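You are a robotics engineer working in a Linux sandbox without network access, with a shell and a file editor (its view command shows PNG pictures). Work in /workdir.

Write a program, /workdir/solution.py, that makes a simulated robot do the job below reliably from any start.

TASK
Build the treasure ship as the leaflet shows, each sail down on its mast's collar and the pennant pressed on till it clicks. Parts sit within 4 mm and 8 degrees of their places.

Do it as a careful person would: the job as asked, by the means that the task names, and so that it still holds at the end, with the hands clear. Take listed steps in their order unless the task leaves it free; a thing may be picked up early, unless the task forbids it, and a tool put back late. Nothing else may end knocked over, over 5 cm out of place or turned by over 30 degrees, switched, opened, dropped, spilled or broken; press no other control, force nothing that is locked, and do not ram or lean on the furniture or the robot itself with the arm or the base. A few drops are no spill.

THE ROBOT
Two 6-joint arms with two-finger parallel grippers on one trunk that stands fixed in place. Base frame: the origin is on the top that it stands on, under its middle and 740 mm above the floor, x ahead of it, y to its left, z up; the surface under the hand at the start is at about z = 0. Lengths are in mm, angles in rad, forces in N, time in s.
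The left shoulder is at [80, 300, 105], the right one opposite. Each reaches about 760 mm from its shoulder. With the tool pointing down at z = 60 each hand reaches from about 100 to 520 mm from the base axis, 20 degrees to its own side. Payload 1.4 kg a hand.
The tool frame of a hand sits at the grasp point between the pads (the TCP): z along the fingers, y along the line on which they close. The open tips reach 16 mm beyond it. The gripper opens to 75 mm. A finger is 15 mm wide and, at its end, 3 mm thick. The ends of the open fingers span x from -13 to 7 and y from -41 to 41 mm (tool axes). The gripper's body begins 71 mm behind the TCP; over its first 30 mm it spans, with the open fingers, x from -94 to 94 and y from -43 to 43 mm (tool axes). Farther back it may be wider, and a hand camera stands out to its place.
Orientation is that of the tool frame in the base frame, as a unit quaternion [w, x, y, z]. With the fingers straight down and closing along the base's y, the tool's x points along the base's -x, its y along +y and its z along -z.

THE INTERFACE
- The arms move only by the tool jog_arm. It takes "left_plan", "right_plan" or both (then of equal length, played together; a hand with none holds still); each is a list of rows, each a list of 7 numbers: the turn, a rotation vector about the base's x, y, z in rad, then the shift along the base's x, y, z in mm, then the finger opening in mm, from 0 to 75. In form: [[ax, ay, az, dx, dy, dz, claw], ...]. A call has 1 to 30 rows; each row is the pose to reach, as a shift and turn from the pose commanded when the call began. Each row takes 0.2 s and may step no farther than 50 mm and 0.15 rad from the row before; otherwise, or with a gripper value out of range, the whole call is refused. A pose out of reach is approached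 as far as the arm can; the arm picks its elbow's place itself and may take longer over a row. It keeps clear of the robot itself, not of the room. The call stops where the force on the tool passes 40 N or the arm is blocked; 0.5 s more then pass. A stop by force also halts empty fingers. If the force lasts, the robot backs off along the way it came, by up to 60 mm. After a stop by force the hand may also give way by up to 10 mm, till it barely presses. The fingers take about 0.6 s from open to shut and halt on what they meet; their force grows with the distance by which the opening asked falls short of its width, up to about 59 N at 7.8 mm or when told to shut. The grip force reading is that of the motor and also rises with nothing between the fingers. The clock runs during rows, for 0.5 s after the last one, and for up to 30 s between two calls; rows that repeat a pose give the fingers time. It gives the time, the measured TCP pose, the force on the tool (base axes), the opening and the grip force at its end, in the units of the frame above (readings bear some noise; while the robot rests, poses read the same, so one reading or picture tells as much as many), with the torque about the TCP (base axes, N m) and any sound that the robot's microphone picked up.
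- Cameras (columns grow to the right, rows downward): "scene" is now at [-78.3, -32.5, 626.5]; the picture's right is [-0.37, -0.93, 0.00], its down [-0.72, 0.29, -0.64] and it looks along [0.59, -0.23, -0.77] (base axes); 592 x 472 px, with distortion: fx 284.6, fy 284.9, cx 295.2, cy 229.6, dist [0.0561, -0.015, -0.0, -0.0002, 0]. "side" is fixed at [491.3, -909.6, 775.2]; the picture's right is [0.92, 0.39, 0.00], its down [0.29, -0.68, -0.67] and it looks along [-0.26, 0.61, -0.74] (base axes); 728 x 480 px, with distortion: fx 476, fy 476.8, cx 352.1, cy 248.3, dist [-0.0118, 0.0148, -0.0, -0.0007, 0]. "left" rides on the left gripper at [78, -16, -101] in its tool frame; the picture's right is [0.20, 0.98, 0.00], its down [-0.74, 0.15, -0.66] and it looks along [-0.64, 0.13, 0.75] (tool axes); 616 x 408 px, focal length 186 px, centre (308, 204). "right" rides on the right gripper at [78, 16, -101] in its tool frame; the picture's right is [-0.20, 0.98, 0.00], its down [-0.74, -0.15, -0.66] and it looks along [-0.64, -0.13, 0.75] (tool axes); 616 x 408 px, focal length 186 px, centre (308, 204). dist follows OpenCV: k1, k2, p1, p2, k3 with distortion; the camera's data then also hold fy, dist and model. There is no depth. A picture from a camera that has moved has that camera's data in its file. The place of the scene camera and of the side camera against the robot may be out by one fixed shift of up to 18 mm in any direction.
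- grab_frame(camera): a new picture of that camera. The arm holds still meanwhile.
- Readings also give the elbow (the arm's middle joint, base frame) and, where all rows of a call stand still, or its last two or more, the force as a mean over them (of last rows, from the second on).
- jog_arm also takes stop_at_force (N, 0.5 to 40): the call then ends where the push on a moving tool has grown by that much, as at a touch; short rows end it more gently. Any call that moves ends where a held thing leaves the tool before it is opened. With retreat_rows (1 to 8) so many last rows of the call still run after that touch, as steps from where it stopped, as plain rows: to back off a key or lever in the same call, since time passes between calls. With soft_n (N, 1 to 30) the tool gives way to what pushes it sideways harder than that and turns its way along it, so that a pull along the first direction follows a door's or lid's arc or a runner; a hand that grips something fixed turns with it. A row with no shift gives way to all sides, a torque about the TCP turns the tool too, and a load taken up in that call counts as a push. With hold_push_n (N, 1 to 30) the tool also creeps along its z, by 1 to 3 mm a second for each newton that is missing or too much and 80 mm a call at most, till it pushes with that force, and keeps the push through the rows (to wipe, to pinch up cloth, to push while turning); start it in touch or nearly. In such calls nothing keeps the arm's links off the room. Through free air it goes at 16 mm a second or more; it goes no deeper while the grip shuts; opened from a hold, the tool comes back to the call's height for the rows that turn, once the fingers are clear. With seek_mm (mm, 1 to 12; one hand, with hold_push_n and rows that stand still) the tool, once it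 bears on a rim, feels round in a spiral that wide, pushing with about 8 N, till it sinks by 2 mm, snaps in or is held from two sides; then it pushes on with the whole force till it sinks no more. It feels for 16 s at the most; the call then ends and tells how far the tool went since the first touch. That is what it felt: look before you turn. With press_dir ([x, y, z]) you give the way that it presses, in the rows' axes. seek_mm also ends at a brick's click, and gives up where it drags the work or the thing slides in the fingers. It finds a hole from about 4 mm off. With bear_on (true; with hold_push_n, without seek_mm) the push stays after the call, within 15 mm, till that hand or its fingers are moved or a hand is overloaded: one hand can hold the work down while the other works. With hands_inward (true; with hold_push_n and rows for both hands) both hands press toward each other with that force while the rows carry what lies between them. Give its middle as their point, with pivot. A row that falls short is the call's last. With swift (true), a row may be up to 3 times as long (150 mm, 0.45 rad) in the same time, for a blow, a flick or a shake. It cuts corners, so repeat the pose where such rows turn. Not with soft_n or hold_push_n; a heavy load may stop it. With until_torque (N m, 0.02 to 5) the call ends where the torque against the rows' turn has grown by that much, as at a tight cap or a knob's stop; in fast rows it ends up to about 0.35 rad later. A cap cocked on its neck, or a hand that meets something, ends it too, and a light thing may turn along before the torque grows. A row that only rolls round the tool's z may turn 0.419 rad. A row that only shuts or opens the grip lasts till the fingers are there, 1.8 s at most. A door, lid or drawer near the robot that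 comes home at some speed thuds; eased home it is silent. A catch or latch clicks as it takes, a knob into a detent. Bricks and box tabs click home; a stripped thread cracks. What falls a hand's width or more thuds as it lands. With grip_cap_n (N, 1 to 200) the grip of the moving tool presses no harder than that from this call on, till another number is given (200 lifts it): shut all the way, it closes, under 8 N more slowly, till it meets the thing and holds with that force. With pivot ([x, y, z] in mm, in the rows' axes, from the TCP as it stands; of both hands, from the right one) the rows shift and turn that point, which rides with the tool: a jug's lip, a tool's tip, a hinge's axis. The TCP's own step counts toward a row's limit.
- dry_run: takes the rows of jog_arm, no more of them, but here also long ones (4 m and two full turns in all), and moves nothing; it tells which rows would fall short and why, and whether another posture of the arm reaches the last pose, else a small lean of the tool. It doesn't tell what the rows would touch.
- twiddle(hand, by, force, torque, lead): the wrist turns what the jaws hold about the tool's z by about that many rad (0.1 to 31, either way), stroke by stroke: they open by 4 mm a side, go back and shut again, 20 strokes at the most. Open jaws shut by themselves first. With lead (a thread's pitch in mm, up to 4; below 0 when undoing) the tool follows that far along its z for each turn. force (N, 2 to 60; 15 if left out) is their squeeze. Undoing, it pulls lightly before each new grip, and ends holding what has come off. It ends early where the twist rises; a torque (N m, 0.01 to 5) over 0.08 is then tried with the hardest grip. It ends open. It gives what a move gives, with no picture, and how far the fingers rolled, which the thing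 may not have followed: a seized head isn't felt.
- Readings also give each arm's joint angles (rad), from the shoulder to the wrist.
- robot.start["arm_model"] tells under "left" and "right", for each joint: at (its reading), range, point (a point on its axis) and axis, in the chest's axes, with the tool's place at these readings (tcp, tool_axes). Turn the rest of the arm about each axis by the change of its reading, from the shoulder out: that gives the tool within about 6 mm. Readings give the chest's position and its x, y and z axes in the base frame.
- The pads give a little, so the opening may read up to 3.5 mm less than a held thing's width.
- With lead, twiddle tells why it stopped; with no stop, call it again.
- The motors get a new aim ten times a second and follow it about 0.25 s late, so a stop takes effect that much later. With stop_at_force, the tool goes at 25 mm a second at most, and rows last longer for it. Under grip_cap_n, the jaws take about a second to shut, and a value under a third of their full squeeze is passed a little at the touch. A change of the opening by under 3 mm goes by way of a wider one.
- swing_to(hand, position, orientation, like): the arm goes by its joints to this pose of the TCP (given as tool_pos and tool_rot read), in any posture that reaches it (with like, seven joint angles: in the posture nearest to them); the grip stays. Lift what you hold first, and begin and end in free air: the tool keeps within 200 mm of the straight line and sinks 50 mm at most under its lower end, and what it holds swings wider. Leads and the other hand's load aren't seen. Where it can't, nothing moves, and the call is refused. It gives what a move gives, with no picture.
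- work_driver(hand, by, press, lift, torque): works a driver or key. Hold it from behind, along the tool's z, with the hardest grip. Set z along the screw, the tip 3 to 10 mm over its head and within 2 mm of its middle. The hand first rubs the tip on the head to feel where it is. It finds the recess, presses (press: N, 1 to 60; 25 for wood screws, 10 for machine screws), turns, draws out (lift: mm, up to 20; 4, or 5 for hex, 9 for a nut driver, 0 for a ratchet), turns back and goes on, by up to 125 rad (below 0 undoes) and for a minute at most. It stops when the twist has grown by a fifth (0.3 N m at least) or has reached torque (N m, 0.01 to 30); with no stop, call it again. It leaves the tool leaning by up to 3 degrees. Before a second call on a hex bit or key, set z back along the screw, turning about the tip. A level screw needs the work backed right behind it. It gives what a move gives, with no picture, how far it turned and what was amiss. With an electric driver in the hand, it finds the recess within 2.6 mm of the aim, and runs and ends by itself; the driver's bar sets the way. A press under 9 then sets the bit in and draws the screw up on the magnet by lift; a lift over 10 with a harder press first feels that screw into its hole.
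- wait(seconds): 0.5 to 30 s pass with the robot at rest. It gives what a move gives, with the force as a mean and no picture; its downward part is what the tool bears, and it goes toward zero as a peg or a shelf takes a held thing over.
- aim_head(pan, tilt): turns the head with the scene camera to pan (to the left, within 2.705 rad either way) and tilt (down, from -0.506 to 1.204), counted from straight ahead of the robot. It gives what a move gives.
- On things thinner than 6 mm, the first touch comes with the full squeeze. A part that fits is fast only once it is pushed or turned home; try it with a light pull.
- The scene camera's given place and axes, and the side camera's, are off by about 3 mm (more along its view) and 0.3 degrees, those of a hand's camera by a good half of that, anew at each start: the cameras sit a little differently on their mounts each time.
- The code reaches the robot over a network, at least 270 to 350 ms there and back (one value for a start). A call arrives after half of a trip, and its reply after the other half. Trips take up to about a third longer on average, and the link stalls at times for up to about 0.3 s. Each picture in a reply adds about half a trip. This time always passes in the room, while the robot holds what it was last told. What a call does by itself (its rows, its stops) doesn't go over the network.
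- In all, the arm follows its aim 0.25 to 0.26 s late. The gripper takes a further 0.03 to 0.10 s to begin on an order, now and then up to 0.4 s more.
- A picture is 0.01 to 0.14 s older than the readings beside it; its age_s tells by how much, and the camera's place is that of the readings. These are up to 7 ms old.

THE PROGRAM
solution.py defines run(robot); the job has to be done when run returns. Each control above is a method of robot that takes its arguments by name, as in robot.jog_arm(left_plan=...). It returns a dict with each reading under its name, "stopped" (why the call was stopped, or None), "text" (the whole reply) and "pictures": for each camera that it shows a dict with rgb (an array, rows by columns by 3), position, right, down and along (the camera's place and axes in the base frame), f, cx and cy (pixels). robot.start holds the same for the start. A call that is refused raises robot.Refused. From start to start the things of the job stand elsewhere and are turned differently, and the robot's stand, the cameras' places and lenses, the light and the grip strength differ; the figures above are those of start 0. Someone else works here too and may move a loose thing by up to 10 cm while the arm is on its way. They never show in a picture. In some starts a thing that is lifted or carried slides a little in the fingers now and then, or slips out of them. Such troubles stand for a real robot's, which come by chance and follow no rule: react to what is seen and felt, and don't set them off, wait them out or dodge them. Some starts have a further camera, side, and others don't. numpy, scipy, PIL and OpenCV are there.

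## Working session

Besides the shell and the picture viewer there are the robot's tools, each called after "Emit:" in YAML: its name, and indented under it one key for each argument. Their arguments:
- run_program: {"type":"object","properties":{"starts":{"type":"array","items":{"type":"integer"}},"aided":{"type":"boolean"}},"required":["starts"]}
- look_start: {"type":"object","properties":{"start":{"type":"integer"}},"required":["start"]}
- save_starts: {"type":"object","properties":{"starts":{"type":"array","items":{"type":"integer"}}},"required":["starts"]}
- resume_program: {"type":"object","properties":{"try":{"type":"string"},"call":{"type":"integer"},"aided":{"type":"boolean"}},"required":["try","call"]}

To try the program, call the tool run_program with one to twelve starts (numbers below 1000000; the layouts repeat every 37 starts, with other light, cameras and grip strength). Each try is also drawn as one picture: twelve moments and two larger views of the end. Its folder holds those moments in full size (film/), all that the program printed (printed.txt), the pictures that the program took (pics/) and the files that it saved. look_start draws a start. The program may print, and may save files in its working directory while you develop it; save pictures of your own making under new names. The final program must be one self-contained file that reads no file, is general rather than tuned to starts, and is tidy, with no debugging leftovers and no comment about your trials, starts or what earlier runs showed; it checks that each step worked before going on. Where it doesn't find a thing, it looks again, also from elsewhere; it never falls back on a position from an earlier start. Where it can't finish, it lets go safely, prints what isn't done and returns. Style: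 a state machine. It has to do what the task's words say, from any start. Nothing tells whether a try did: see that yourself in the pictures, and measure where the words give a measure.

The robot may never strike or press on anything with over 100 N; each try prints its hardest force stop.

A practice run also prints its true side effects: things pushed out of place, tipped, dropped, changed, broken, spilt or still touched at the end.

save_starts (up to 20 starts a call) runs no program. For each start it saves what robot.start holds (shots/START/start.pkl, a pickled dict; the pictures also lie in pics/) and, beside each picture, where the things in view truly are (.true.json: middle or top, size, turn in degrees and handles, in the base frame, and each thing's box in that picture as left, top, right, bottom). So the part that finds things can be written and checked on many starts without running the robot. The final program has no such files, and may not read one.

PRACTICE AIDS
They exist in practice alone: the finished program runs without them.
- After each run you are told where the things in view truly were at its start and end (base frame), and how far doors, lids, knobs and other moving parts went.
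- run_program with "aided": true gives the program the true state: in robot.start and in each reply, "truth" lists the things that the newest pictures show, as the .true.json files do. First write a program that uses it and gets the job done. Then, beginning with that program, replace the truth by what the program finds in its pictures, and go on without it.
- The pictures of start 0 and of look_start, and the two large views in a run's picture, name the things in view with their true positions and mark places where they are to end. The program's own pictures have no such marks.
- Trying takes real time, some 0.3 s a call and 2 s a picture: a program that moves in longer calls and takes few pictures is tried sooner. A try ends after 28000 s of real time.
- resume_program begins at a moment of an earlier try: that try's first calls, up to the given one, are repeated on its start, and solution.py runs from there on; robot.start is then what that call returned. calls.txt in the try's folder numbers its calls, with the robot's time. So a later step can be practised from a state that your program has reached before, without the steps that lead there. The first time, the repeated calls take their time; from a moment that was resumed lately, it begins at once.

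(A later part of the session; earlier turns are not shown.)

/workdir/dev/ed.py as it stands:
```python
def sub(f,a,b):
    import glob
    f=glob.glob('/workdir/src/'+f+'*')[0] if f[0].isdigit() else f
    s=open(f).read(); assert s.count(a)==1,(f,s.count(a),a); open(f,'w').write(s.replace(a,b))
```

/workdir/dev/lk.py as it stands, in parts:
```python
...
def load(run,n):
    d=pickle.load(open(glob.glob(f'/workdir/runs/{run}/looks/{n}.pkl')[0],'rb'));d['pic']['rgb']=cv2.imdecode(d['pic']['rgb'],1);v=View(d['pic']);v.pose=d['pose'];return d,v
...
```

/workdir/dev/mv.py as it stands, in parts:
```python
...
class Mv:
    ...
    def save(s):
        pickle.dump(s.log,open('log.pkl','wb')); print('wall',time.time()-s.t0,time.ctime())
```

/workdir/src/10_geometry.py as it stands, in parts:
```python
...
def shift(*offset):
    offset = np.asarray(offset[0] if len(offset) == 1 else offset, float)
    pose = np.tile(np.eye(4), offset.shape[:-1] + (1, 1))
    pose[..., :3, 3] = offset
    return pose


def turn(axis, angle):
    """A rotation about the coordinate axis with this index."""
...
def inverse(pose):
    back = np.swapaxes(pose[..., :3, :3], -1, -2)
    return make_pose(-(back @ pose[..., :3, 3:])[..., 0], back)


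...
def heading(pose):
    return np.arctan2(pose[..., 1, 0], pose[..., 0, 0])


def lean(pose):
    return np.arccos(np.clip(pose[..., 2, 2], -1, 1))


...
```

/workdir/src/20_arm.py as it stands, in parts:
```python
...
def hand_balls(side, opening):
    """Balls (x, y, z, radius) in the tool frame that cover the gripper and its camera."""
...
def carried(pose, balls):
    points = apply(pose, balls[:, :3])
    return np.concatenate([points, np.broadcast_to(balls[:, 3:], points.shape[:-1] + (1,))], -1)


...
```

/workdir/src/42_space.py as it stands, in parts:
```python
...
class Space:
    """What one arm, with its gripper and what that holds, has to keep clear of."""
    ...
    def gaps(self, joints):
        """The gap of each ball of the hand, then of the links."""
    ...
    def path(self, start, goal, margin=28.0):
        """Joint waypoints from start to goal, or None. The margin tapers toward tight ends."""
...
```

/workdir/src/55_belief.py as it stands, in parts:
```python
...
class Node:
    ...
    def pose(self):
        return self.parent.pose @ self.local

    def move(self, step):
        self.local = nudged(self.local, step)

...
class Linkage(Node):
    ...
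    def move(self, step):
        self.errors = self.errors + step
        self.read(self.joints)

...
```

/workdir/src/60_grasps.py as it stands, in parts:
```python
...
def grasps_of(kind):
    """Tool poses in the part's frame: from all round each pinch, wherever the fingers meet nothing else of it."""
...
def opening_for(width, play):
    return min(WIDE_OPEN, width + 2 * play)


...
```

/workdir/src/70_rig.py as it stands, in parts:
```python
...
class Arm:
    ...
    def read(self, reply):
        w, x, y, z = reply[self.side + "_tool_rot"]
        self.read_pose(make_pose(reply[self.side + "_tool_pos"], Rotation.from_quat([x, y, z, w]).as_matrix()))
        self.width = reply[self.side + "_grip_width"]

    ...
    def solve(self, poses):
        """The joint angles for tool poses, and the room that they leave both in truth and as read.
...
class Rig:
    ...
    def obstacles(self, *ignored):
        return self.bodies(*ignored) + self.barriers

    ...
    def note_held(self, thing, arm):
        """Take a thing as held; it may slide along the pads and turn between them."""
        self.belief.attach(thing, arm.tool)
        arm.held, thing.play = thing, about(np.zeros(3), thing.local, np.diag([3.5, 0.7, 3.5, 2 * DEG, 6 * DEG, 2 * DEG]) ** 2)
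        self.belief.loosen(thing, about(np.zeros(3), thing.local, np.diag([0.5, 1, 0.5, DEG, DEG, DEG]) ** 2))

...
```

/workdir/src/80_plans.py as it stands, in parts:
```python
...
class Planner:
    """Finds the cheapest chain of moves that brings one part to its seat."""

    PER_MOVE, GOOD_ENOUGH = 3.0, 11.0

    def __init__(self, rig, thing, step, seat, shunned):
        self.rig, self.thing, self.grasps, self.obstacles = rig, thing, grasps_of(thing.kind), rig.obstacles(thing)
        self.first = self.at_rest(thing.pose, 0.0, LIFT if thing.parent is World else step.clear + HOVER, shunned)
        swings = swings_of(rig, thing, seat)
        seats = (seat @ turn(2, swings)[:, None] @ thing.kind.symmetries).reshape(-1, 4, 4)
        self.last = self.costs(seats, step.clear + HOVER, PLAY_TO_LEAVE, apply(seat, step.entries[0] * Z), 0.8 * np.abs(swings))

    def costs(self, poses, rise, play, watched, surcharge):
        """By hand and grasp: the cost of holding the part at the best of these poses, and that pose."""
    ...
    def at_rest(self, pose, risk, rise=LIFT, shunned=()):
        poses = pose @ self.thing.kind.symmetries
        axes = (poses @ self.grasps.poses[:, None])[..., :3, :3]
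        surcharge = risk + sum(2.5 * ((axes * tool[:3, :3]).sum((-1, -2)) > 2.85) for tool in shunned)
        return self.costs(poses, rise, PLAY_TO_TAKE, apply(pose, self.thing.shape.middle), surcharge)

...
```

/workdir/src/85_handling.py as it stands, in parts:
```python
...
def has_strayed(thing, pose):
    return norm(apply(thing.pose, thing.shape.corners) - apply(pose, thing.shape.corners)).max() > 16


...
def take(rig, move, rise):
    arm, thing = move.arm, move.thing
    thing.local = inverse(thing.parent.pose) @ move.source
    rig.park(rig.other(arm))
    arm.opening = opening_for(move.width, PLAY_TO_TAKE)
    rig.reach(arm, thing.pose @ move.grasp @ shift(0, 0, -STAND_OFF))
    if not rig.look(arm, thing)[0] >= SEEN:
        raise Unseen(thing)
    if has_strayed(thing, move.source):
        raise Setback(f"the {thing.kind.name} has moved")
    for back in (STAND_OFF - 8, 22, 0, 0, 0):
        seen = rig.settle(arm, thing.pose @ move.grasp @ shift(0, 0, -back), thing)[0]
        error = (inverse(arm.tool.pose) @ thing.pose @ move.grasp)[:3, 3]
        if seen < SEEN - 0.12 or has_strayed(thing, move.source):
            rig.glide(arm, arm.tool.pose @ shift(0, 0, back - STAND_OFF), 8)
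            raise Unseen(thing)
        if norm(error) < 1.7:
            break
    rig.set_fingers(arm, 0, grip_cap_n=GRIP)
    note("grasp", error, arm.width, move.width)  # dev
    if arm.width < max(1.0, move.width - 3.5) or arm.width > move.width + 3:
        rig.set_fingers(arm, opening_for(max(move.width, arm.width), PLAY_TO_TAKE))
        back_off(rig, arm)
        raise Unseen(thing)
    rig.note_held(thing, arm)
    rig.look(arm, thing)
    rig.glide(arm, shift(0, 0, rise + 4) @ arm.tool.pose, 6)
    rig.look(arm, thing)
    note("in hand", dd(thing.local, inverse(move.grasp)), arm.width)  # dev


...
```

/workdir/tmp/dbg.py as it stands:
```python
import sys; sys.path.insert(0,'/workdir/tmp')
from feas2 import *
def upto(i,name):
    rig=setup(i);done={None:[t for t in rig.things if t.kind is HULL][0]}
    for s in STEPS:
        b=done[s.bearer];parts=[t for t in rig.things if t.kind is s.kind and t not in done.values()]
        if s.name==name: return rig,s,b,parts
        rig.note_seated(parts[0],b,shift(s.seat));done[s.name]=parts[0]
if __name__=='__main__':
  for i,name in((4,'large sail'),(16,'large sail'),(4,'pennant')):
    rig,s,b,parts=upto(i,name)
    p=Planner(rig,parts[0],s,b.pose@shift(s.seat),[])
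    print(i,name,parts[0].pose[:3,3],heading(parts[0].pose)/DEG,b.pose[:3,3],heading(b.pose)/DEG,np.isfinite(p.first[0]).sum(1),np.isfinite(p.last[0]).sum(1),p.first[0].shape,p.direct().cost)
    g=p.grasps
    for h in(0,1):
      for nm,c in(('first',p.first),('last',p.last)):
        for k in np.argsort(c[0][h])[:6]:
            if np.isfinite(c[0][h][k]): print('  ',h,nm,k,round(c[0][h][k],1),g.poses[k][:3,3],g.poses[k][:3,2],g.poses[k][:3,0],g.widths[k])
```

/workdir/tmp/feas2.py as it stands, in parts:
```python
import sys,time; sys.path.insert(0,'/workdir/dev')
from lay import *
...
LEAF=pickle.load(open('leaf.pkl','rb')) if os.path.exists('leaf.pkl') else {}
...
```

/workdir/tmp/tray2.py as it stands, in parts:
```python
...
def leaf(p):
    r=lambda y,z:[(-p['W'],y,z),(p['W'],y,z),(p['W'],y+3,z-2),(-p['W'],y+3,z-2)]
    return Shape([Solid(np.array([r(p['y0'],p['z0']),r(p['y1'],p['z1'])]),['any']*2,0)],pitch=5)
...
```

```bash
cd /workdir; cat > tmp/e.py <<'E'
import sys; sys.path.insert(0,'/workdir/dev')
from ed import sub
sub('80','''        self.first = self.at_rest(thing.pose, 0.0, LIFT if thing.parent is World else step.clear + HOVER, shunned)
''','''        self.first = self.at_rest(thing.pose, 0.0, LIFT if thing.parent is World else step.clear + HOVER, shunned)
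        if self.first[0].min() > self.AWKWARD and thing.parent is World:
            for twist in self.TWISTS:
                askew = self.at_rest(shift(thing.middle) @ turn(2, twist) @ shift(-thing.middle) @ thing.pose, 3 + 5 * abs(twist), LIFT, shunned)
                self.first = min(self.first, askew, key=lambda station: station[0].min())
''')
sub('80','''    PER_MOVE, GOOD_ENOUGH = 3.0, 11.0
''','''    PER_MOVE, GOOD_ENOUGH, AWKWARD = 3.0, 11.0, 7.5
    TWISTS = np.array([10, -10, 18, -18]) * DEG  # A part that is hard to get at is taken askew: the fingers turn it as they shut.
''')
sub('85','''    arm, thing = move.arm, move.thing
    thing.local = inverse(thing.parent.pose) @ move.source
''','''    arm, thing, planned = move.arm, move.thing, move.thing.pose
    grasp = inverse(planned) @ move.source @ move.grasp
''')
s=open('src/85_handling.py').read()
s=s.replace('thing.pose @ move.grasp','thing.pose @ grasp').replace('has_strayed(thing, move.source)','has_strayed(thing, planned)')
s=s.replace('''    rig.note_held(thing, arm)
''','''    thing.local = thing.local @ grasp @ inverse(move.grasp)
    rig.note_held(thing, arm)
''')
open('src/85_handling.py','w').write(s)
E
python tmp/e.py; (python tmp/feas2.py 32 > tmp/f2.txt &); python tmp/feas2.py 35; sleep 3; cat tmp/f2.txt
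```

```text
35 l4 l4 l5 l4 FAIL:roof l6 r4 r6 r4 r5(60r) l7(120r) l4(-0) l12l 36s
32 l4 l4 l24l l4 l5 l4 r4 r5 l5(80l) l5(40l) r6 29s
```

```bash
cd /workdir; cat > tmp/t.py <<'E'
import sys; sys.path.insert(0,'/workdir/tmp')
from dbg import *
np.set_printoptions(precision=1)
print(hand_balls('left',60)[[2,30,33,53,57,58,61,62,65]])
for i,name in((35,'roof'),(32,'chest')):
    rig,s,b,parts=upto(i,name);th=parts[0];g=grasps_of(th.kind);arm=rig.arms['left'];print(LEAF[i][:3,3],heading(LEAF[i])/DEG)
    for tw in (-18,0,18):
      tools=(th.pose@turn(2,tw*DEG)@th.kind.symmetries@g.poses[:,None])
      for k,j in itertools.product((21,45,46),range(2)):
        at=tools[k,j];st=np.array([at,at@shift(0,0,-50),shift(0,0,35)@at]);q,room=arm.solve(st)
        if room[0]>0:
            sp=Space(arm,hand_balls('left',opening_for(g.widths[k],9)),rig.obstacles(th));gp=sp.gaps(q)
            print(i,tw,k,'pitch',round(180-lean(at)/DEG),gp.min(1).round(),gp.argmin(1),carried(at,sp.hand)[gp[0].argmin()])
E
python tmp/t.py
```

```text
[[  4.8  31.4  14.4   1.4]
 [-80.   42.  -57.   12. ]
 [  4.8 -31.4  14.4   1.4]
 [-45.7 -39.7 -41.    9.7]
 [-54.2 -42.1 -55.   12.1]
 [-38.1 -42.1 -55.   12.1]
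 [-80.  -42.  -57.   12. ]
 [-80.  -30.  -76.   17. ]
 [-56.  -30.  -76.   17. ]]
[587.  109.7   0. ] -87.05616359525702
35 -18 21 pitch 45 [ -4. -15.   5.] [ 2 83 83] [563.8 398.   -2.7   1.4]
35 -18 45 pitch 45 [  2. -10.   4.] [83 84 83] [411.2 451.4  36.8  18. ]
35 -18 46 pitch 30 [-9. 27.  7.] [61 53 53] [534.5 317.5 108.3  12. ]
35 0 21 pitch 45 [-4.  6.  9.] [ 2 84 53] [555.2 404.5  -2.7   1.4]
35 0 45 pitch 45 [ 0.  8. 10.] [61 84 53] [528.1 329.6 113.9  12. ]
35 0 46 pitch 30 [-3. 17. -7.] [61 61 61] [552.2 318.9 108.3  12. ]
35 18 21 pitch 45 [-4. 15. -2.] [ 2 49 61] [545.  408.   -2.7   1.4]
35 18 45 pitch 45 [-2. 20.  4.] [61 45 61] [542.4 328.4 113.9  12. ]
35 18 46 pitch 30 [-1.  4. -6.] [58 61 61] [533.5 329.2  85.6  12.1]
[606.9  -6.8   0. ] -88.98456250264248
32 -18 21 pitch 45 [-1. 29.  2.] [61 61 61] [573.7 214.2 115.7  12. ]
32 -18 45 pitch 45 [ 2. 32.  6.] [61 61 61] [571.6 217.3 121.9  12. ]
32 -18 46 pitch 30 [-11.   7.  -9.] [62 61 62] [590.1 209.5 132.7  17. ]
32 0 21 pitch 45 [-2. 16. -8.] [61 61 61] [585.1 207.4 115.7  12. ]
32 0 45 pitch 45 [-6. 21. -3.] [61 61 61] [582.2 209.7 121.9  12. ]
32 0 46 pitch 30 [ -0.  -2. -13.] [62 61 62] [602.2 208.  132.7  17. ]
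32 18 21 pitch 45 [-1.  9. -8.] [62 61 61] [589.3 219.3 129.2  17. ]
32 18 45 pitch 45 [ -1.  12. -10.] [57 53 61] [578.8 211.4 102.2  12.1]
32 18 46 pitch 30 [ -1. -10.  -7.] [65 61 62] [594.7 217.4 120.7  17. ]
```

```bash
cd /workdir; python - <<'E'
import json,glob,pickle,numpy as np
L=pickle.load(open('tmp/leaf.pkl','rb'))
for i in range(0,37):
    T=[t for f in glob.glob(f'shots/{i}/pics/*.true.json') for t in (lambda d:d if isinstance(d,list) else d.get('things',d))(json.load(open(f))) if 'leaflet' in t['name']]
    if T and i%3==2: print(i,T[0]['centre'],T[0].get('yaw'),T[0].get('size'),L[i][:2,3].round(),round(np.degrees(np.arctan2(L[i][1,0],L[i][0,0]))))
E
grep -h "look s" runs/014*/log.txt runs/015*/log.txt | grep -o "leaflet [^|]*"
```

```text
32 [608.0, -20.0, 133.0] -89.0 [420.0, 193.0, 265.0] [607.  -7.] -89
leaflet 0.85  
leaflet 0.88  
leaflet 0.88  
leaflet 0.82  
leaflet 0.79  
leaflet 0.66 
leaflet 0.88  
leaflet 0.77  
leaflet 0.82  
leaflet 0.83  
```

```bash
cd /workdir; cat > tmp/e.py <<'E'
import sys; sys.path.insert(0,'/workdir/dev')
from ed import sub
sub('45','''[Pinch((0, 0, 11), X, 48, 0), Pinch((0, 0, 11), Y, 56, 0.3)])''','''pinch_row(11, X, 48, 0, 14) + pinch_row(11, Y, 56, 0.3, 12))''')
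sub('45','''[Pinch((0, 0, 16), X, 42, 0), Pinch((0, 0, 16), Y, 52, 0.2)])''','''pinch_row(16, X, 42, 0, 14) + pinch_row(16, Y, 52, 0.2, 11))''')
sub('45','''                [Pinch((0, 0, 19), Y, 40, 0), Pinch((0, 0, 16), X, 28, 1.5), Pinch((0, 0, 10), X, 28, 0)]
                + [Pinch((0, y, 13), X, 28, 1.5) for y in (-10, 10)])''','''                pinch_row(19, Y, 40, 0, 7) + pinch_row(12, X, 28, 0, 10) + [Pinch((0, 0, 16), X, 28, 1.5)])''')
sub('45','''def hull_kind():''','''def pinch_row(height, axis, width, cost, aside):
    """A pinch through the middle, and one to either side of it."""
    return [Pinch(height * Z + k * aside * np.cross(Z, axis), axis, width, cost + 1.5 * abs(k)) for k in (0, -1, 1)]


def hull_kind():''')
E
python tmp/e.py; (python tmp/feas2.py 32 > tmp/f2.txt &); python tmp/feas2.py 35; sleep 3; cat tmp/f2.txt
```

```text
35 l4 l4 l5 l4 l12 l6 r4 r6 r4 r5(60r) l7(120r) l4(-0) l12l 41s
32 l4 l4 l22l l4 l5 l4 r4 r5 l5(80l) l5(40l) r6 32s
```

Emit:
run_program:
  starts: [2,4,8,9,16,21,32,36]
  aided: true

```text
start 2: the program ran to its end; ended at 2172 s after 854 calls; force stops 0; side effects: none; picture: runs/017_start2/film.png
truly, at the start (base frame, mm): ship hull middle [303.0, -211.0, 29.0], turned -88.0 degrees; short mast middle [344.0, -451.0, 81.0], turned -78.0 degrees; small sail middle [162.0, -221.0, 37.0], turned -109.0 degrees; tall mast middle [358.0, -520.0, 108.0], turned -78.0 degrees; large sail middle [274.0, -500.0, 58.0], turned -78.0 degrees; short mast middle [373.0, -588.0, 81.0], turned -78.0 degrees; small sail middle [34.0, -489.0, 37.0], turned 43.0 degrees; ship cabin middle [523.0, 82.0, 14.0], turned -49.0 degrees; cabin roof middle [289.0, 40.0, 21.0], turned -171.0 degrees; treasure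 chest middle [252.0, 119.0, 23.0], turned -24.0 degrees; barrel middle [257.0, 176.0, 23.0], turned -16.0 degrees; barrel middle [417.0, -121.0, 15.0], turned 49.0 degrees; rudder middle [345.0, 133.0, 36.0], turned -90.0 degrees; masthead pennant middle [288.0, -581.0, 21.0], turned 78.0 degrees; ship rigging tray middle [275.0, -538.0, 13.0], turned -78.0 degrees; ship cargo tray middle [275.0, 75.0, 12.0], turned -90.0 degrees
truly, at the end (base frame, mm): ship hull middle [303.0, -214.0, 29.0], turned -88.0 degrees; short mast middle [301.0, -107.0, 89.0], turned 27.0 degrees; small sail middle [302.0, -90.0, 119.0], turned -89.0 degrees; tall mast middle [304.0, -231.0, 116.0], turned -42.0 degrees; large sail middle [305.0, -203.0, 149.0], turned -89.0 degrees; short mast middle [305.0, -307.0, 89.0], turned 22.0 degrees; small sail middle [289.0, -302.0, 119.0], turned -10.0 degrees; ship cabin middle [301.0, -145.0, 54.0], turned -88.0 degrees; cabin roof middle [301.0, -145.0, 74.0], turned 92.0 degrees; treasure chest middle [303.0, -200.0, 45.0], turned -88.0 degrees; barrel middle [286.0, -268.0, 45.0], turned -118.0 degrees; barrel middle [325.0, -267.0, 45.0], turned 64.0 degrees; rudder middle [353.0, -59.0, 14.0], turned -131.0 degrees; masthead pennant middle [305.0, -214.0, 219.0], turned -91.0 degrees; ship rigging tray middle [275.0, -537.0, 13.0], turned -78.0 degrees; ship cargo tray middle [275.0, 75.0, 12.0], turned -90.0 degrees
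fetch: the barrel isn't seen where it should be
fetch: the barrel isn't seen where it should be
fit: the rudder doesn't go in
fit: the rudder slipped out of the fingers
search: the rudder isn't found
search: the rudder isn't found
trim: the left hand can't get there
trim: the left hand can't get there
trim: the left hand can't get there
trim: the left hand can't get there
trim: the left hand can't get there
trim: the left hand can't get there
trim: the left hand can't get there
trim: the left hand can't get there
Not done: rudder, fore sail
854 3072 387 216

start 4: the program ran to its end; ended at 1766 s after 685 calls; force stops 0; side effects: none; picture: runs/017_start4/film.png
truly, at the start (base frame, mm): ship hull middle [342.0, 8.0, 29.0], turned -102.0 degrees; short mast middle [410.0, -215.0, 81.0], turned -90.0 degrees; small sail middle [211.0, -118.0, 37.0], turned -9.0 degrees; tall mast middle [410.0, -285.0, 108.0], turned -90.0 degrees; large sail middle [331.0, -248.0, 58.0], turned -90.0 degrees; short mast middle [410.0, -355.0, 81.0], turned -90.0 degrees; small sail middle [533.0, -437.0, 37.0], turned -174.0 degrees; ship cabin middle [219.0, 86.0, 14.0], turned -174.0 degrees; cabin roof middle [546.0, 319.0, 13.0], turned -79.0 degrees; treasure chest middle [235.0, 7.0, 15.0], turned 172.0 degrees; barrel middle [139.0, 204.0, 15.0], turned -55.0 degrees; barrel middle [234.0, 333.0, 23.0], turned -134.0 degrees; rudder middle [395.0, 383.0, 36.0], turned -90.0 degrees; masthead pennant middle [133.0, -262.0, 13.0], turned 111.0 degrees; ship rigging tray middle [325.0, -285.0, 13.0], turned -90.0 degrees; ship cargo tray middle [325.0, 325.0, 12.0], turned -90.0 degrees
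truly, at the end (base frame, mm): ship hull middle [342.0, 8.0, 29.0], turned -102.0 degrees; short mast middle [365.0, 113.0, 89.0], turned -57.0 degrees; small sail middle [370.0, 130.0, 118.0], turned -101.0 degrees; tall mast middle [339.0, -10.0, 116.0], turned -44.0 degrees; large sail middle [346.0, 17.0, 149.0], turned -102.0 degrees; short mast middle [323.0, -83.0, 89.0], turned -42.0 degrees; small sail middle [329.0, -67.0, 119.0], turned -102.0 degrees; ship cabin middle [356.0, 75.0, 54.0], turned -102.0 degrees; cabin roof middle [356.0, 75.0, 74.0], turned -102.0 degrees; treasure chest middle [345.0, 21.0, 45.0], turned 78.0 degrees; barrel middle [139.0, 204.0, 15.0], turned -55.0 degrees; barrel middle [350.0, -50.0, 45.0], turned 110.0 degrees; rudder middle [371.0, 146.0, 34.0], turned -102.0 degrees; masthead pennant middle [133.0, -262.0, 13.0], turned 111.0 degrees; ship rigging tray middle [325.0, -285.0, 13.0], turned -90.0 degrees; ship cargo tray middle [324.0, 325.0, 12.0], turned -90.0 degrees
choose: no way to bring the starboard barrel to its place
choose: no way to bring the starboard barrel to its place
choose: no way to bring the starboard barrel to its place
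choose: no way to bring the starboard barrel to its place
choose: no way to bring the starboard barrel to its place
choose: no way to bring the starboard barrel to its place
choose: no way to bring the starboard barrel to its place
choose: no way to bring the starboard barrel to its place
fetch: the left arm stopped: out of reach
fetch: the left arm stopped: out of reach
fetch: the left arm stopped: out of reach
fetch: the left arm stopped: out of reach
fetch: the left arm stopped: out of reach
fetch: the left arm stopped: out of reach
fetch: the left arm stopped: out of reach
fetch: the left arm stopped: out of reach
Not done: starboard barrel, pennant
685 2629 510 213

start 8: the program ran to its end; ended at 1866 s after 753 calls; force stops 0; side effects: none; picture: runs/017_start8/film.png
truly, at the start (base frame, mm): ship hull middle [381.0, -78.0, 29.0], turned -96.0 degrees; short mast middle [425.0, -298.0, 81.0], turned -88.0 degrees; small sail middle [330.0, -560.0, 37.0], turned 30.0 degrees; tall mast middle [428.0, -369.0, 108.0], turned -88.0 degrees; large sail middle [348.0, -334.0, 58.0], turned -88.0 degrees; short mast middle [430.0, -439.0, 81.0], turned -88.0 degrees; small sail middle [169.0, -195.0, 37.0], turned 17.0 degrees; ship cabin middle [162.0, 65.0, 14.0], turned -91.0 degrees; cabin roof middle [491.0, 228.0, 16.0], turned 148.0 degrees; treasure chest middle [244.0, -44.0, 15.0], turned 169.0 degrees; barrel middle [181.0, 136.0, 15.0], turned -180.0 degrees; barrel middle [254.0, 246.0, 23.0], turned 124.0 degrees; rudder middle [284.0, 298.0, 36.0], turned 1.0 degrees; masthead pennant middle [480.0, -404.0, 13.0], turned -75.0 degrees; ship cargo tray middle [344.0, 230.0, 12.0], turned 1.0 degrees; ship rigging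 tray middle [343.0, -372.0, 13.0], turned -88.0 degrees
truly, at the end (base frame, mm): ship hull middle [381.0, -78.0, 29.0], turned -96.0 degrees; short mast middle [373.0, -170.0, 89.0], turned -51.0 degrees; small sail middle [396.0, 46.0, 119.0], turned -95.0 degrees; tall mast middle [380.0, -96.0, 116.0], turned -35.0 degrees; large sail middle [384.0, -69.0, 149.0], turned -96.0 degrees; short mast middle [392.0, 29.0, 89.0], turned -51.0 degrees; small sail middle [376.0, -153.0, 119.0], turned -93.0 degrees; ship cabin middle [387.0, -9.0, 54.0], turned -95.0 degrees; cabin roof middle [387.0, -9.0, 74.0], turned 85.0 degrees; treasure chest middle [382.0, -64.0, 45.0], turned -95.0 degrees; barrel middle [395.0, -133.0, 45.0], turned 130.0 degrees; barrel middle [355.0, -130.0, 45.0], turned 76.0 degrees; rudder middle [284.0, 298.0, 36.0], turned 1.0 degrees; masthead pennant middle [486.0, -386.0, 13.0], turned 2.0 degrees; ship cargo tray middle [343.0, 230.0, 12.0], turned 1.0 degrees; ship rigging tray middle [349.0, -372.0, 13.0], turned -89.0 degrees
fit: the roof doesn't go in
search: the rudder isn't found
search: the rudder isn't found
fetch: the pennant isn't seen where it should be
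fetch: the pennant isn't seen where it should be
fetch: the pennant isn't seen where it should be
choose: no way to bring the pennant to its place
choose: no way to bring the pennant to its place
choose: no way to bring the pennant to its place
choose: no way to bring the pennant to its place
choose: no way to bring the pennant to its place
Not done: rudder, pennant
753 2601 260 216

start 9: the program ran to its end; ended at 1174 s after 497 calls; force stops 0; side effects: none; picture: runs/017_start9/film.png
truly, at the start (base frame, mm): ship hull middle [357.0, 112.0, 29.0], turned -89.0 degrees; short mast middle [410.0, -115.0, 81.0], turned -90.0 degrees; small sail middle [476.0, -39.0, 9.0], turned -131.0 degrees; tall mast middle [410.0, -185.0, 108.0], turned -90.0 degrees; large sail middle [331.0, -148.0, 58.0], turned -90.0 degrees; short mast middle [410.0, -255.0, 81.0], turned -90.0 degrees; small sail middle [270.0, -275.0, 45.0], turned -36.0 degrees; ship cabin middle [255.0, 188.0, 14.0], turned 109.0 degrees; cabin roof middle [276.0, 432.0, 21.0], turned -141.0 degrees; treasure chest middle [145.0, 178.0, 15.0], turned -105.0 degrees; barrel middle [138.0, 547.0, 15.0], turned -26.0 degrees; barrel middle [450.0, 533.0, 23.0], turned -76.0 degrees; rudder middle [414.0, 492.0, 36.0], turned -93.0 degrees; masthead pennant middle [231.0, 71.0, 13.0], turned -58.0 degrees; ship rigging tray middle [325.0, -185.0, 13.0], turned -90.0 degrees; ship cargo tray middle [342.0, 438.0, 12.0], turned -93.0 degrees
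truly, at the end (base frame, mm): ship hull middle [357.0, 112.0, 29.0], turned -89.0 degrees; short mast middle [356.0, 219.0, 89.0], turned -44.0 degrees; small sail middle [476.0, -39.0, 9.0], turned -131.0 degrees; tall mast middle [358.0, 93.0, 116.0], turned -60.0 degrees; large sail middle [358.0, 121.0, 149.0], turned -87.0 degrees; short mast middle [359.0, 18.0, 89.0], turned -14.0 degrees; small sail middle [358.0, 237.0, 119.0], turned -90.0 degrees; ship cabin middle [356.0, 181.0, 54.0], turned 92.0 degrees; cabin roof middle [356.0, 181.0, 74.0], turned -88.0 degrees; treasure chest middle [357.0, 126.0, 45.0], turned -89.0 degrees; barrel middle [378.0, 58.0, 45.0], turned -131.0 degrees; barrel middle [338.0, 58.0, 45.0], turned -121.0 degrees; rudder middle [355.0, 253.0, 34.0], turned -89.0 degrees; masthead pennant middle [358.0, 108.0, 219.0], turned -88.0 degrees; ship rigging tray middle [325.0, -185.0, 13.0], turned -90.0 degrees; ship cargo tray middle [342.0, 438.0, 12.0], turned -93.0 degrees
choose: no way to bring the fore sail to its place
choose: no way to bring the fore sail to its place
choose: no way to bring the fore sail to its place
choose: no way to bring the fore sail to its place
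choose: no way to bring the fore sail to its place
choose: no way to bring the fore sail to its place
choose: no way to bring the fore sail to its place
choose: no way to bring the fore sail to its place
fetch: the pennant isn't seen where it should be
Not done: fore sail
497 1691 148 213

start 16: the program ran to its end; ended at 1468 s after 622 calls; force stops 0; side effects: none; picture: runs/017_start16/film.png
truly, at the start (base frame, mm): ship hull middle [299.0, -116.0, 29.0], turned 158.0 degrees; short mast middle [403.0, -290.0, 81.0], turned -92.0 degrees; small sail middle [558.0, -376.0, 37.0], turned 178.0 degrees; tall mast middle [401.0, -360.0, 108.0], turned -92.0 degrees; large sail middle [323.0, -320.0, 58.0], turned -92.0 degrees; short mast middle [398.0, -430.0, 81.0], turned -92.0 degrees; small sail middle [282.0, -384.0, 45.0], turned 101.0 degrees; ship cabin middle [286.0, 153.0, 22.0], turned 74.0 degrees; cabin roof middle [357.0, 53.0, 13.0], turned 19.0 degrees; treasure chest middle [250.0, 263.0, 23.0], turned -141.0 degrees; barrel middle [425.0, 13.0, 15.0], turned -48.0 degrees; barrel middle [432.0, 396.0, 15.0], turned -73.0 degrees; rudder middle [395.0, 283.0, 36.0], turned -90.0 degrees; masthead pennant middle [353.0, -523.0, 13.0], turned 165.0 degrees; ship cargo tray middle [325.0, 225.0, 12.0], turned -90.0 degrees; ship rigging tray middle [316.0, -357.0, 13.0], turned -92.0 degrees
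truly, at the end (base frame, mm): ship hull middle [299.0, -115.0, 29.0], turned 158.0 degrees; short mast middle [212.0, -81.0, 89.0], turned -56.0 degrees; small sail middle [413.0, -165.0, 119.0], turned 155.0 degrees; tall mast middle [282.0, -109.0, 116.0], turned -33.0 degrees; large sail middle [308.0, -121.0, 149.0], turned 159.0 degrees; short mast middle [398.0, -156.0, 89.0], turned -61.0 degrees; small sail middle [228.0, -90.0, 119.0], turned 156.0 degrees; ship cabin middle [363.0, -141.0, 54.0], turned 158.0 degrees; cabin roof middle [363.0, -141.0, 74.0], turned -22.0 degrees; treasure chest middle [312.0, -121.0, 45.0], turned 158.0 degrees; barrel middle [242.0, -114.0, 45.0], turned -55.0 degrees; barrel middle [257.0, -77.0, 45.0], turned 160.0 degrees; rudder middle [431.0, -168.0, 34.0], turned 158.0 degrees; masthead pennant middle [296.0, -116.0, 219.0], turned 157.0 degrees; ship cargo tray middle [325.0, 225.0, 12.0], turned -90.0 degrees; ship rigging tray middle [316.0, -357.0, 13.0], turned -92.0 degrees
The ship is built.
622 2089 147 210

start 21: the program ran to its end; ended at 1999 s after 851 calls; force stops 0; side effects: none; picture: runs/017_start21/film.png
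truly, at the start (base frame, mm): ship hull middle [354.0, 19.0, 29.0], turned -85.0 degrees; short mast middle [398.0, -211.0, 81.0], turned -89.0 degrees; small sail middle [539.0, -275.0, 37.0], turned -63.0 degrees; tall mast middle [399.0, -281.0, 108.0], turned -89.0 degrees; large sail middle [320.0, -245.0, 58.0], turned -89.0 degrees; short mast middle [400.0, -351.0, 81.0], turned -89.0 degrees; small sail middle [562.0, -397.0, 37.0], turned -105.0 degrees; ship cabin middle [307.0, 424.0, 22.0], turned 85.0 degrees; cabin roof middle [157.0, 136.0, 13.0], turned -81.0 degrees; treasure chest middle [241.0, -58.0, 15.0], turned 101.0 degrees; barrel middle [221.0, -7.0, 15.0], turned 88.0 degrees; barrel middle [235.0, 434.0, 23.0], turned 34.0 degrees; rudder middle [378.0, 410.0, 36.0], turned -90.0 degrees; masthead pennant middle [197.0, -262.0, 21.0], turned 68.0 degrees; ship rigging tray middle [314.0, -282.0, 13.0], turned -89.0 degrees; ship cargo tray middle [308.0, 353.0, 12.0], turned -90.0 degrees
truly, at the end (base frame, mm): ship hull middle [240.0, -70.0, 29.0], turned -66.0 degrees; short mast middle [278.0, -154.0, 89.0], turned -21.0 degrees; small sail middle [192.0, 45.0, 119.0], turned -67.0 degrees; tall mast middle [247.0, -87.0, 116.0], turned -1.0 degrees; large sail middle [237.0, -61.0, 149.0], turned -66.0 degrees; short mast middle [197.0, 28.0, 89.0], turned -52.0 degrees; small sail middle [272.0, -138.0, 119.0], turned -64.0 degrees; ship cabin middle [211.0, -7.0, 54.0], turned 114.0 degrees; cabin roof middle [211.0, -7.0, 74.0], turned 114.0 degrees; treasure chest middle [234.0, -57.0, 45.0], turned -66.0 degrees; barrel middle [243.0, -127.0, 45.0], turned 171.0 degrees; barrel middle [280.0, -111.0, 45.0], turned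 132.0 degrees; rudder middle [72.0, 82.0, 3.0], turned -15.0 degrees; masthead pennant middle [242.0, -73.0, 219.0], turned -67.0 degrees; ship rigging tray middle [322.0, -315.0, 13.0], turned -86.0 degrees
fit: the hull isn't seen where it should be
fit: the hull isn't seen where it should be
recover: the rudder isn't seen where it should be
fit: the hull isn't seen where it should be
fit: the rudder doesn't go in
recover: the rudder isn't seen where it should be
choose: no way to bring the rudder to its place
choose: no way to bring the rudder to its place
choose: no way to bring the rudder to its place
fetch: the short mast has moved
fetch: the short mast isn't seen where it should be
fetch: the short mast isn't seen where it should be
fetch: the tall mast has moved
fetch: the large sail isn't seen where it should be
fetch: the pennant isn't seen where it should be
Not done: rudder
851 3041 241 213

start 32: the program ran to its end; ended at 1345 s after 601 calls; force stops 0; side effects: none; picture: runs/017_start32/film.png
truly, at the start (base frame, mm): ship hull middle [217.0, -19.0, 29.0], turned -154.0 degrees; short mast middle [410.0, -265.0, 81.0], turned -90.0 degrees; small sail middle [226.0, -280.0, 45.0], turned -114.0 degrees; tall mast middle [410.0, -335.0, 108.0], turned -90.0 degrees; large sail middle [331.0, -298.0, 58.0], turned -90.0 degrees; small sail middle [167.0, -170.0, 37.0], turned -135.0 degrees; ship cabin middle [412.0, 56.0, 14.0], turned 113.0 degrees; cabin roof middle [258.0, 358.0, 21.0], turned 79.0 degrees; treasure chest middle [601.0, 247.0, 15.0], turned 142.0 degrees; barrel middle [216.0, 206.0, 23.0], turned 57.0 degrees; barrel middle [217.0, 295.0, 23.0], turned 92.0 degrees; rudder middle [374.0, 309.0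, 36.0], turned -102.0 degrees; masthead pennant middle [348.0, -552.0, 13.0], turned 154.0 degrees; ship rigging tray middle [325.0, -335.0, 13.0], turned -90.0 degrees; ship cargo tray middle [293.0, 268.0, 12.0], turned -102.0 degrees; treasure ship leaflet middle [608.0, -20.0, 133.0], turned -89.0 degrees
truly, at the end (base frame, mm): ship hull middle [217.0, -19.0, 29.0], turned -154.0 degrees; short mast middle [313.0, 27.0, 89.0], turned -14.0 degrees; small sail middle [151.0, -55.0, 118.0], turned -153.0 degrees; tall mast middle [201.0, -28.0, 116.0], turned -38.0 degrees; large sail middle [226.0, -17.0, 149.0], turned -153.0 degrees; short mast middle [134.0, -61.0, 89.0], turned -49.0 degrees; small sail middle [330.0, 32.0, 119.0], turned -156.0 degrees; ship cabin middle [278.0, 11.0, 54.0], turned 26.0 degrees; cabin roof middle [278.0, 12.0, 74.0], turned 26.0 degrees; treasure chest middle [229.0, -13.0, 45.0], turned 26.0 degrees; barrel middle [159.0, -26.0, 45.0], turned -158.0 degrees; barrel middle [177.0, -62.0, 45.0], turned -152.0 degrees; rudder middle [344.0, 44.0, 34.0], turned -154.0 degrees; masthead pennant middle [215.0, -22.0, 219.0], turned -154.0 degrees; ship cargo tray middle [293.0, 268.0, 12.0], turned -102.0 degrees; ship rigging tray middle [324.0, -333.0, 13.0], turned -90.0 degrees
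fetch: the barrel isn't seen where it should be
lay_down: the left arm stopped: out of reach
The ship is built.
601 1946 129 207

start 36: the program ran to its end; ended at 2206 s after 919 calls; force stops 0; side effects: none; picture: runs/017_start36/film.png
truly, at the start (base frame, mm): ship hull middle [350.0, -45.0, 29.0], turned -96.0 degrees; short mast middle [410.0, -265.0, 81.0], turned -90.0 degrees; small sail middle [207.0, -82.0, 37.0], turned 114.0 degrees; tall mast middle [414.0, -335.0, 108.0], turned -90.0 degrees; large sail middle [331.0, -298.0, 58.0], turned -90.0 degrees; short mast middle [410.0, -405.0, 81.0], turned -90.0 degrees; small sail middle [274.0, -511.0, 37.0], turned 40.0 degrees; ship cabin middle [174.0, 30.0, 14.0], turned 12.0 degrees; cabin roof middle [66.0, 171.0, 13.0], turned 109.0 degrees; treasure chest middle [253.0, 93.0, 15.0], turned -6.0 degrees; barrel middle [579.0, 236.0, 15.0], turned 73.0 degrees; barrel middle [352.0, 381.0, 23.0], turned 3.0 degrees; rudder middle [395.0, 333.0, 36.0], turned -90.0 degrees; masthead pennant middle [195.0, -314.0, 17.0], turned 153.0 degrees; ship rigging tray middle [325.0, -335.0, 13.0], turned -90.0 degrees; ship cargo tray middle [325.0, 275.0, 12.0], turned -90.0 degrees
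truly, at the end (base frame, mm): ship hull middle [350.0, -45.0, 29.0], turned -96.0 degrees; short mast middle [341.0, -137.0, 89.0], turned -52.0 degrees; small sail middle [365.0, 80.0, 118.0], turned -93.0 degrees; tall mast middle [349.0, -62.0, 116.0], turned -51.0 degrees; large sail middle [354.0, -34.0, 149.0], turned -96.0 degrees; short mast middle [362.0, 62.0, 89.0], turned -52.0 degrees; small sail middle [345.0, -120.0, 119.0], turned -96.0 degrees; ship cabin middle [354.0, 3.0, 58.0], turned 82.0 degrees; cabin roof middle [354.0, -1.0, 78.0], turned -98.0 degrees; treasure chest middle [352.0, -31.0, 45.0], turned 84.0 degrees; barrel middle [324.0, -97.0, 45.0], turned 52.0 degrees; barrel middle [364.0, -101.0, 45.0], turned -20.0 degrees; rudder middle [361.0, 303.0, 11.0], turned 45.0 degrees; masthead pennant middle [352.0, -46.0, 219.0], turned -96.0 degrees; ship cargo tray middle [325.0, 275.0, 12.0], turned -90.0 degrees; ship rigging tray middle [325.0, -335.0, 13.0], turned -90.0 degrees
fetch: the right arm stopped: out of reach
fetch: the right arm stopped: out of reach
fetch: the right arm stopped: out of reach
fetch: the right arm stopped: out of reach
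fit: the rudder doesn't go in
fit: the rudder doesn't go in
recover: the rudder isn't seen where it should be
choose: no way to bring the rudder to its place
choose: no way to bring the rudder to its place
choose: no way to bring the rudder to its place
choose: no way to bring the rudder to its place
choose: no way to bring the rudder to its place
fetch: the right arm stopped: out of reach
check: the cabin isn't seen where it should be
search: the cabin isn't found
search: the cabin isn't found
Not done: cabin, roof, rudder
919 3242 329 218
```

```bash
cd /workdir; for s in 2 21 36 9; do echo "== $s"; grep -n -E "move rudder|SETBACK.*(rudder|hull)" runs/017_start$s/log.txt | cut -d: -f2- | sed 's/  */ /g' | cut -c1-200 | head -8; done
```

```text
== 2
296/834 ===== move rudder left cost 4.5 w 6.0 at [-10. 0. 55.3] [ 0.3 0. -1. ] pitch [15, 15] from [351. 124. 8.] LAST [305. -79. 6.] -88
371/982 SETBACK the rudder doesn't go in
381/1001 ===== move rudder left cost 5.6 w 6.0 at [-14.1 0. 52. ] [ 0.7 0. -0.7] pitch [45, 45] from [350. 124. 8.] LAST [306. -79. 6.] -88
404/1043 SETBACK the rudder slipped out of the fingers
445/1210 SETBACK the rudder isn't found
482/1343 SETBACK the rudder isn't found
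== 21
83/251 SETBACK the hull isn't seen where it should be
264/650 ===== move rudder left cost 4.4 w 6.0 at [-7.1 0. 56. ] [ 0.3 0. -1. ] pitch [15, 15] from [381. 395. 8.] LAST [279. 203. 6.] -87
282/684 SETBACK the hull isn't seen where it should be
293/707 SETBACK the rudder isn't seen where it should be
304/730 ===== move rudder left cost 5.7 w 6.0 at [-12. 0. 54.1] [ 0.7 0. -0.7] pitch [34, 45] from [378. 386. 10.] LAST [280. 203. 6.] -87
320/762 SETBACK the hull isn't seen where it should be
341/814 ===== move rudder left cost 7.7 w 6.0 at [-7.5 0. 56. ] [ 0. 0. -1.] pitch [40, 0] from [127. 46. -10.] LAST [189. 46. 6.] -66
427/994 SETBACK the rudder doesn't go in
== 36
240/569 ===== move rudder left cost 4.8 w 6.0 at [-10. 0. 55.3] [ 0.3 0. -1. ] pitch [14, 15] from [392. 319. 8.] LAST [362. 82. 6.] -96
322/725 SETBACK the rudder doesn't go in
332/744 ===== move rudder left cost 4.9 w 6.0 at [-7.1 0. 56. ] [ 0.3 0. -1. ] pitch [14, 15] from [392. 321. 8.] LAST [362. 82. 6.] -96
410/898 SETBACK the rudder doesn't go in
421/919 SETBACK the rudder isn't seen where it should be
430/937 SETBACK no way to bring the rudder to its place
430/937 SETBACK no way to bring the rudder to its place
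430/937 SETBACK no way to bring the rudder to its place
== 9
204/531 ===== move rudder left cost 5.3 w 6.0 at [-12. 0. 55.3] [-0.3 0. -1. ] pitch [16, 15] from [414. 478. 8.] LAST [353. 239. 6.] -89
```

```bash
cd /workdir; W=170 ./lg 017_36 240 285 | grep -v " sag"; cd dev; SZ=380 PAD=50 python lk.py 017_36 251 253 257 259 261 263 268 270 2>&1 | tail -1; ls ../runs/017_start36/looks | sort -n | awk '$1+0>245 && $1+0<285' | tr '\n' ' '
```

```text
240/569 look l | hull 0.79 e-2.0,-0.4,-0.0 y-0 t0/0 z0 | cargo 0.84 | cabin 0.74 e-2.3,-1.2,0.3 y-0 t0/0 z40 | roof 0.73 e-2.3,-0.8,-0.2 y0 t0/0 z61
240/569 STATE choose roof
240/569 ===== move rudder left cost 4.8 w 6.0 at [-10. 0. 55.3] [ 0.3 0. -1. ] pitch [14, 15] from [392. 319. 8.] LAST [362. 82. 6.] -96
240/569 STATE fetch rudder
242/574 look l | cargo 0.82 | rudder 0.70 e-3.0,-0.7,-0.0 y1 t1/1 z7
244/578 look l | cargo 0.82 | rudder 0.68 e-2.9,-0.7,0.0 y1 t1/1 z7
246/582 look l | cargo 0.80 | rudder 0.70 e-3.0,-0.7,0.1 y1 t1/1 z7
248/586 look l | cargo 0.77 | rudder 0.65 e-3.0,-0.7,0.1 y0 t1/1 z7
250/589 look l | cargo 0.78 | rudder 0.66 e-3.0,-0.7,0.1 y0 t1/1 z7
251/592 grasp [-0.6 -0.5 0.4] 5.3 6.0
252/592 look l | cargo 0.77 | rudder 0.61 e-2.6,-0.6,0.2 y1 t1/2 z7
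254/595 look l | cargo 0.81 | rudder 0.61 e-3.5,0.0,0.9 y1 t1/1 z40
254/595 in hand [-0. 0.2 0.2 -0.2 0.3 -0.4] 5.2
254/595 STATE fit rudder
256/599 look l | hull 0.67 e-1.9,-0.4,-0.0 y-0 t0/0 z0 | cargo 0.90 | rudder 0.62* e-1.0,1.5,2.0 y4 t1/0 z57
258/602 look l | hull 0.65 e-1.9,-0.3,-0.0 y-0 t0/0 z0 | cargo 0.88 | rudder 0.71 e-0.9,1.7,2.1 y5 t0/1 z51
258/602 poise 47.0 [ 0.4 -0.7 47.1] [-0.2 -0.4 0.6]
260/606 look l | hull 0.68 e-1.9,-0.3,-0.0 y-0 t0/0 z0 | cargo 0.87 | rudder 0.66 e-1.0,1.3,1.9 y4 t0/1 z30
260/606 poise 23.5 [ 0.1 -0. 26. ] [-0.2 -0.2 0.1]
261/610 lower 11 [ 1.4 -0.2 19.2 -0.4 -0.7 0.2]
261/610 BLOCKED 19.2 18 [0.1 0.9 0. ]
264/614 look l | hull 0.67 e-1.9,-0.2,-0.0 y-0 t0/0 z0 | cargo 0.86 | rudder 0.68 e-0.8,1.0,1.7 y4 t0/1 z28
264/614 poise 23.5 [-0.8 -0.4 23.8] [-0.3 -0.1 -0. ]
265/618 lower 11 [ 0.9 -1.7 19.2 -0.6 -0.6 0. ]
265/618 BLOCKED 19.23 18 [0.1 1.1 0. ]
268/623 look l | hull 0.66 e-1.8,-0.2,-0.0 y-0 t0/0 z0 | cargo 0.87 | rudder 0.66 e-0.6,1.0,1.1 y4 t0/1 z27
268/623 poise 23.5 [ 0.3 0.1 22.2] [-0. 0.1 -0.1]
269/626 lower 11 [-0.1 -1. 19.1 -0.3 -0.6 -0. ]
269/626 BLOCKED 19.05 18 [0.1 1. 0. ]
272/631 look l | hull 0.67 e-1.7,-0.2,-0.0 y-0 t0/0 z0 | cargo 0.87 | rudder 0.67 e-0.5,0.7,1.5 y5 t0/1 z27
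272/631 poise 23.5 [ 0.2 -1.2 22.6] [-0.2 -0. -0.1]
274/634 look l | hull 0.64 e-1.9,-0.3,-0.0 y0 t0/0 z0 | cargo 0.87 | rudder 0.71 e-1.0,0.8,1.3 y4 t0/1 z28
274/634 poise 23.5 [ 1.1 0. 23.3] [0. 0. 0.]
276/637 look l | hull 0.71 e-1.9,-0.3,-0.0 y0 t0/0 z0 | cargo 0.87 | rudder 0.68 e-1.0,0.6,1.3 y4 t0/1 z28
276/637 poise 23.5 [ 0. -0.1 23.2] [ 0.1 -0.1 0.1]
277/641 lower 11 [ 1.5 -1.3 18.7 -0.5 -0.8 0.2]
277/641 BLOCKED 18.73 18 [0. 0.7 0. ]
280/645 look l | hull 0.67 e-1.8,-0.3,-0.0 y-0 t0/0 z0 | cargo 0.87 | rudder 0.70 e-0.6,0.8,1.4 y4 t0/2 z29
280/645 poise 23.5 [-1.1 0.9 24.5] [-0.2 0.1 0.2]
282/649 look l | hull 0.70 e-1.9,-0.3,0.0 y0 t0/0 z0 | cargo 0.87 | rudder 0.60 e-1.5,1.2,1.4 y4 t0/1 z28
282/649 poise 23.5 [ 1.2 -0.7 23.5] [-0.1 0. 0. ]
284/652 look l | hull 0.66 e-1.8,-0.2,0.0 y0 t0/0 z0 | cargo 0.86 | rudder 0.71 e-0.4,0.4,0.5 y4 t0/1 z27
284/652 poise 23.5 [ 0.2 -0.4 22.4] [ 0.2 0. -0.1]
285/656 lower 11 [ 1.3 -1.2 16.6 -0.3 -0.6 0.2]
285/656 BLOCKED 16.6 18 [-0.1 -1.3 -0. ]
IndexError: list index out of range
246.pkl 248.pkl 250.pkl 252.pkl 254.pkl 256.pkl 258.pkl 260.pkl 264.pkl 268.pkl 272.pkl 274.pkl 276.pkl 280.pkl 282.pkl 284.pkl 
```

```bash
cd /workdir/dev; SZ=380 PAD=35 python lk.py 017_36 250 254 256 260 2>&1 | tail -1; cp ../tmp/a.png ../tmp/b.png; RAW=1 SZ=380 PAD=35 python lk.py 017_36 250 254 256 260; python - <<'E'
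from PIL import Image
a,b=Image.open('/workdir/tmp/a.png'),Image.open('/workdir/tmp/b.png');o=Image.new('RGB',(a.width,a.height*2));o.paste(a,(0,0));o.paste(b,(0,a.height));o.save('/workdir/tmp/a.png')
E
cat > /workdir/lk2 <<'E'
#!/bin/bash
# raw row above overlay row
cd /workdir/dev; python lk.py "$@" && cp ../tmp/a.png ../tmp/b.png && RAW=1 python lk.py "$@" && python -c "
from PIL import Image
a,b=Image.open('/workdir/tmp/a.png'),Image.open('/workdir/tmp/b.png');o=Image.new('RGB',(a.width,a.height*2));o.paste(a,(0,0));o.paste(b,(0,a.height));o.save('/workdir/tmp/a.png')"
E
chmod +x /workdir/lk2
```

```text
(no output)
```

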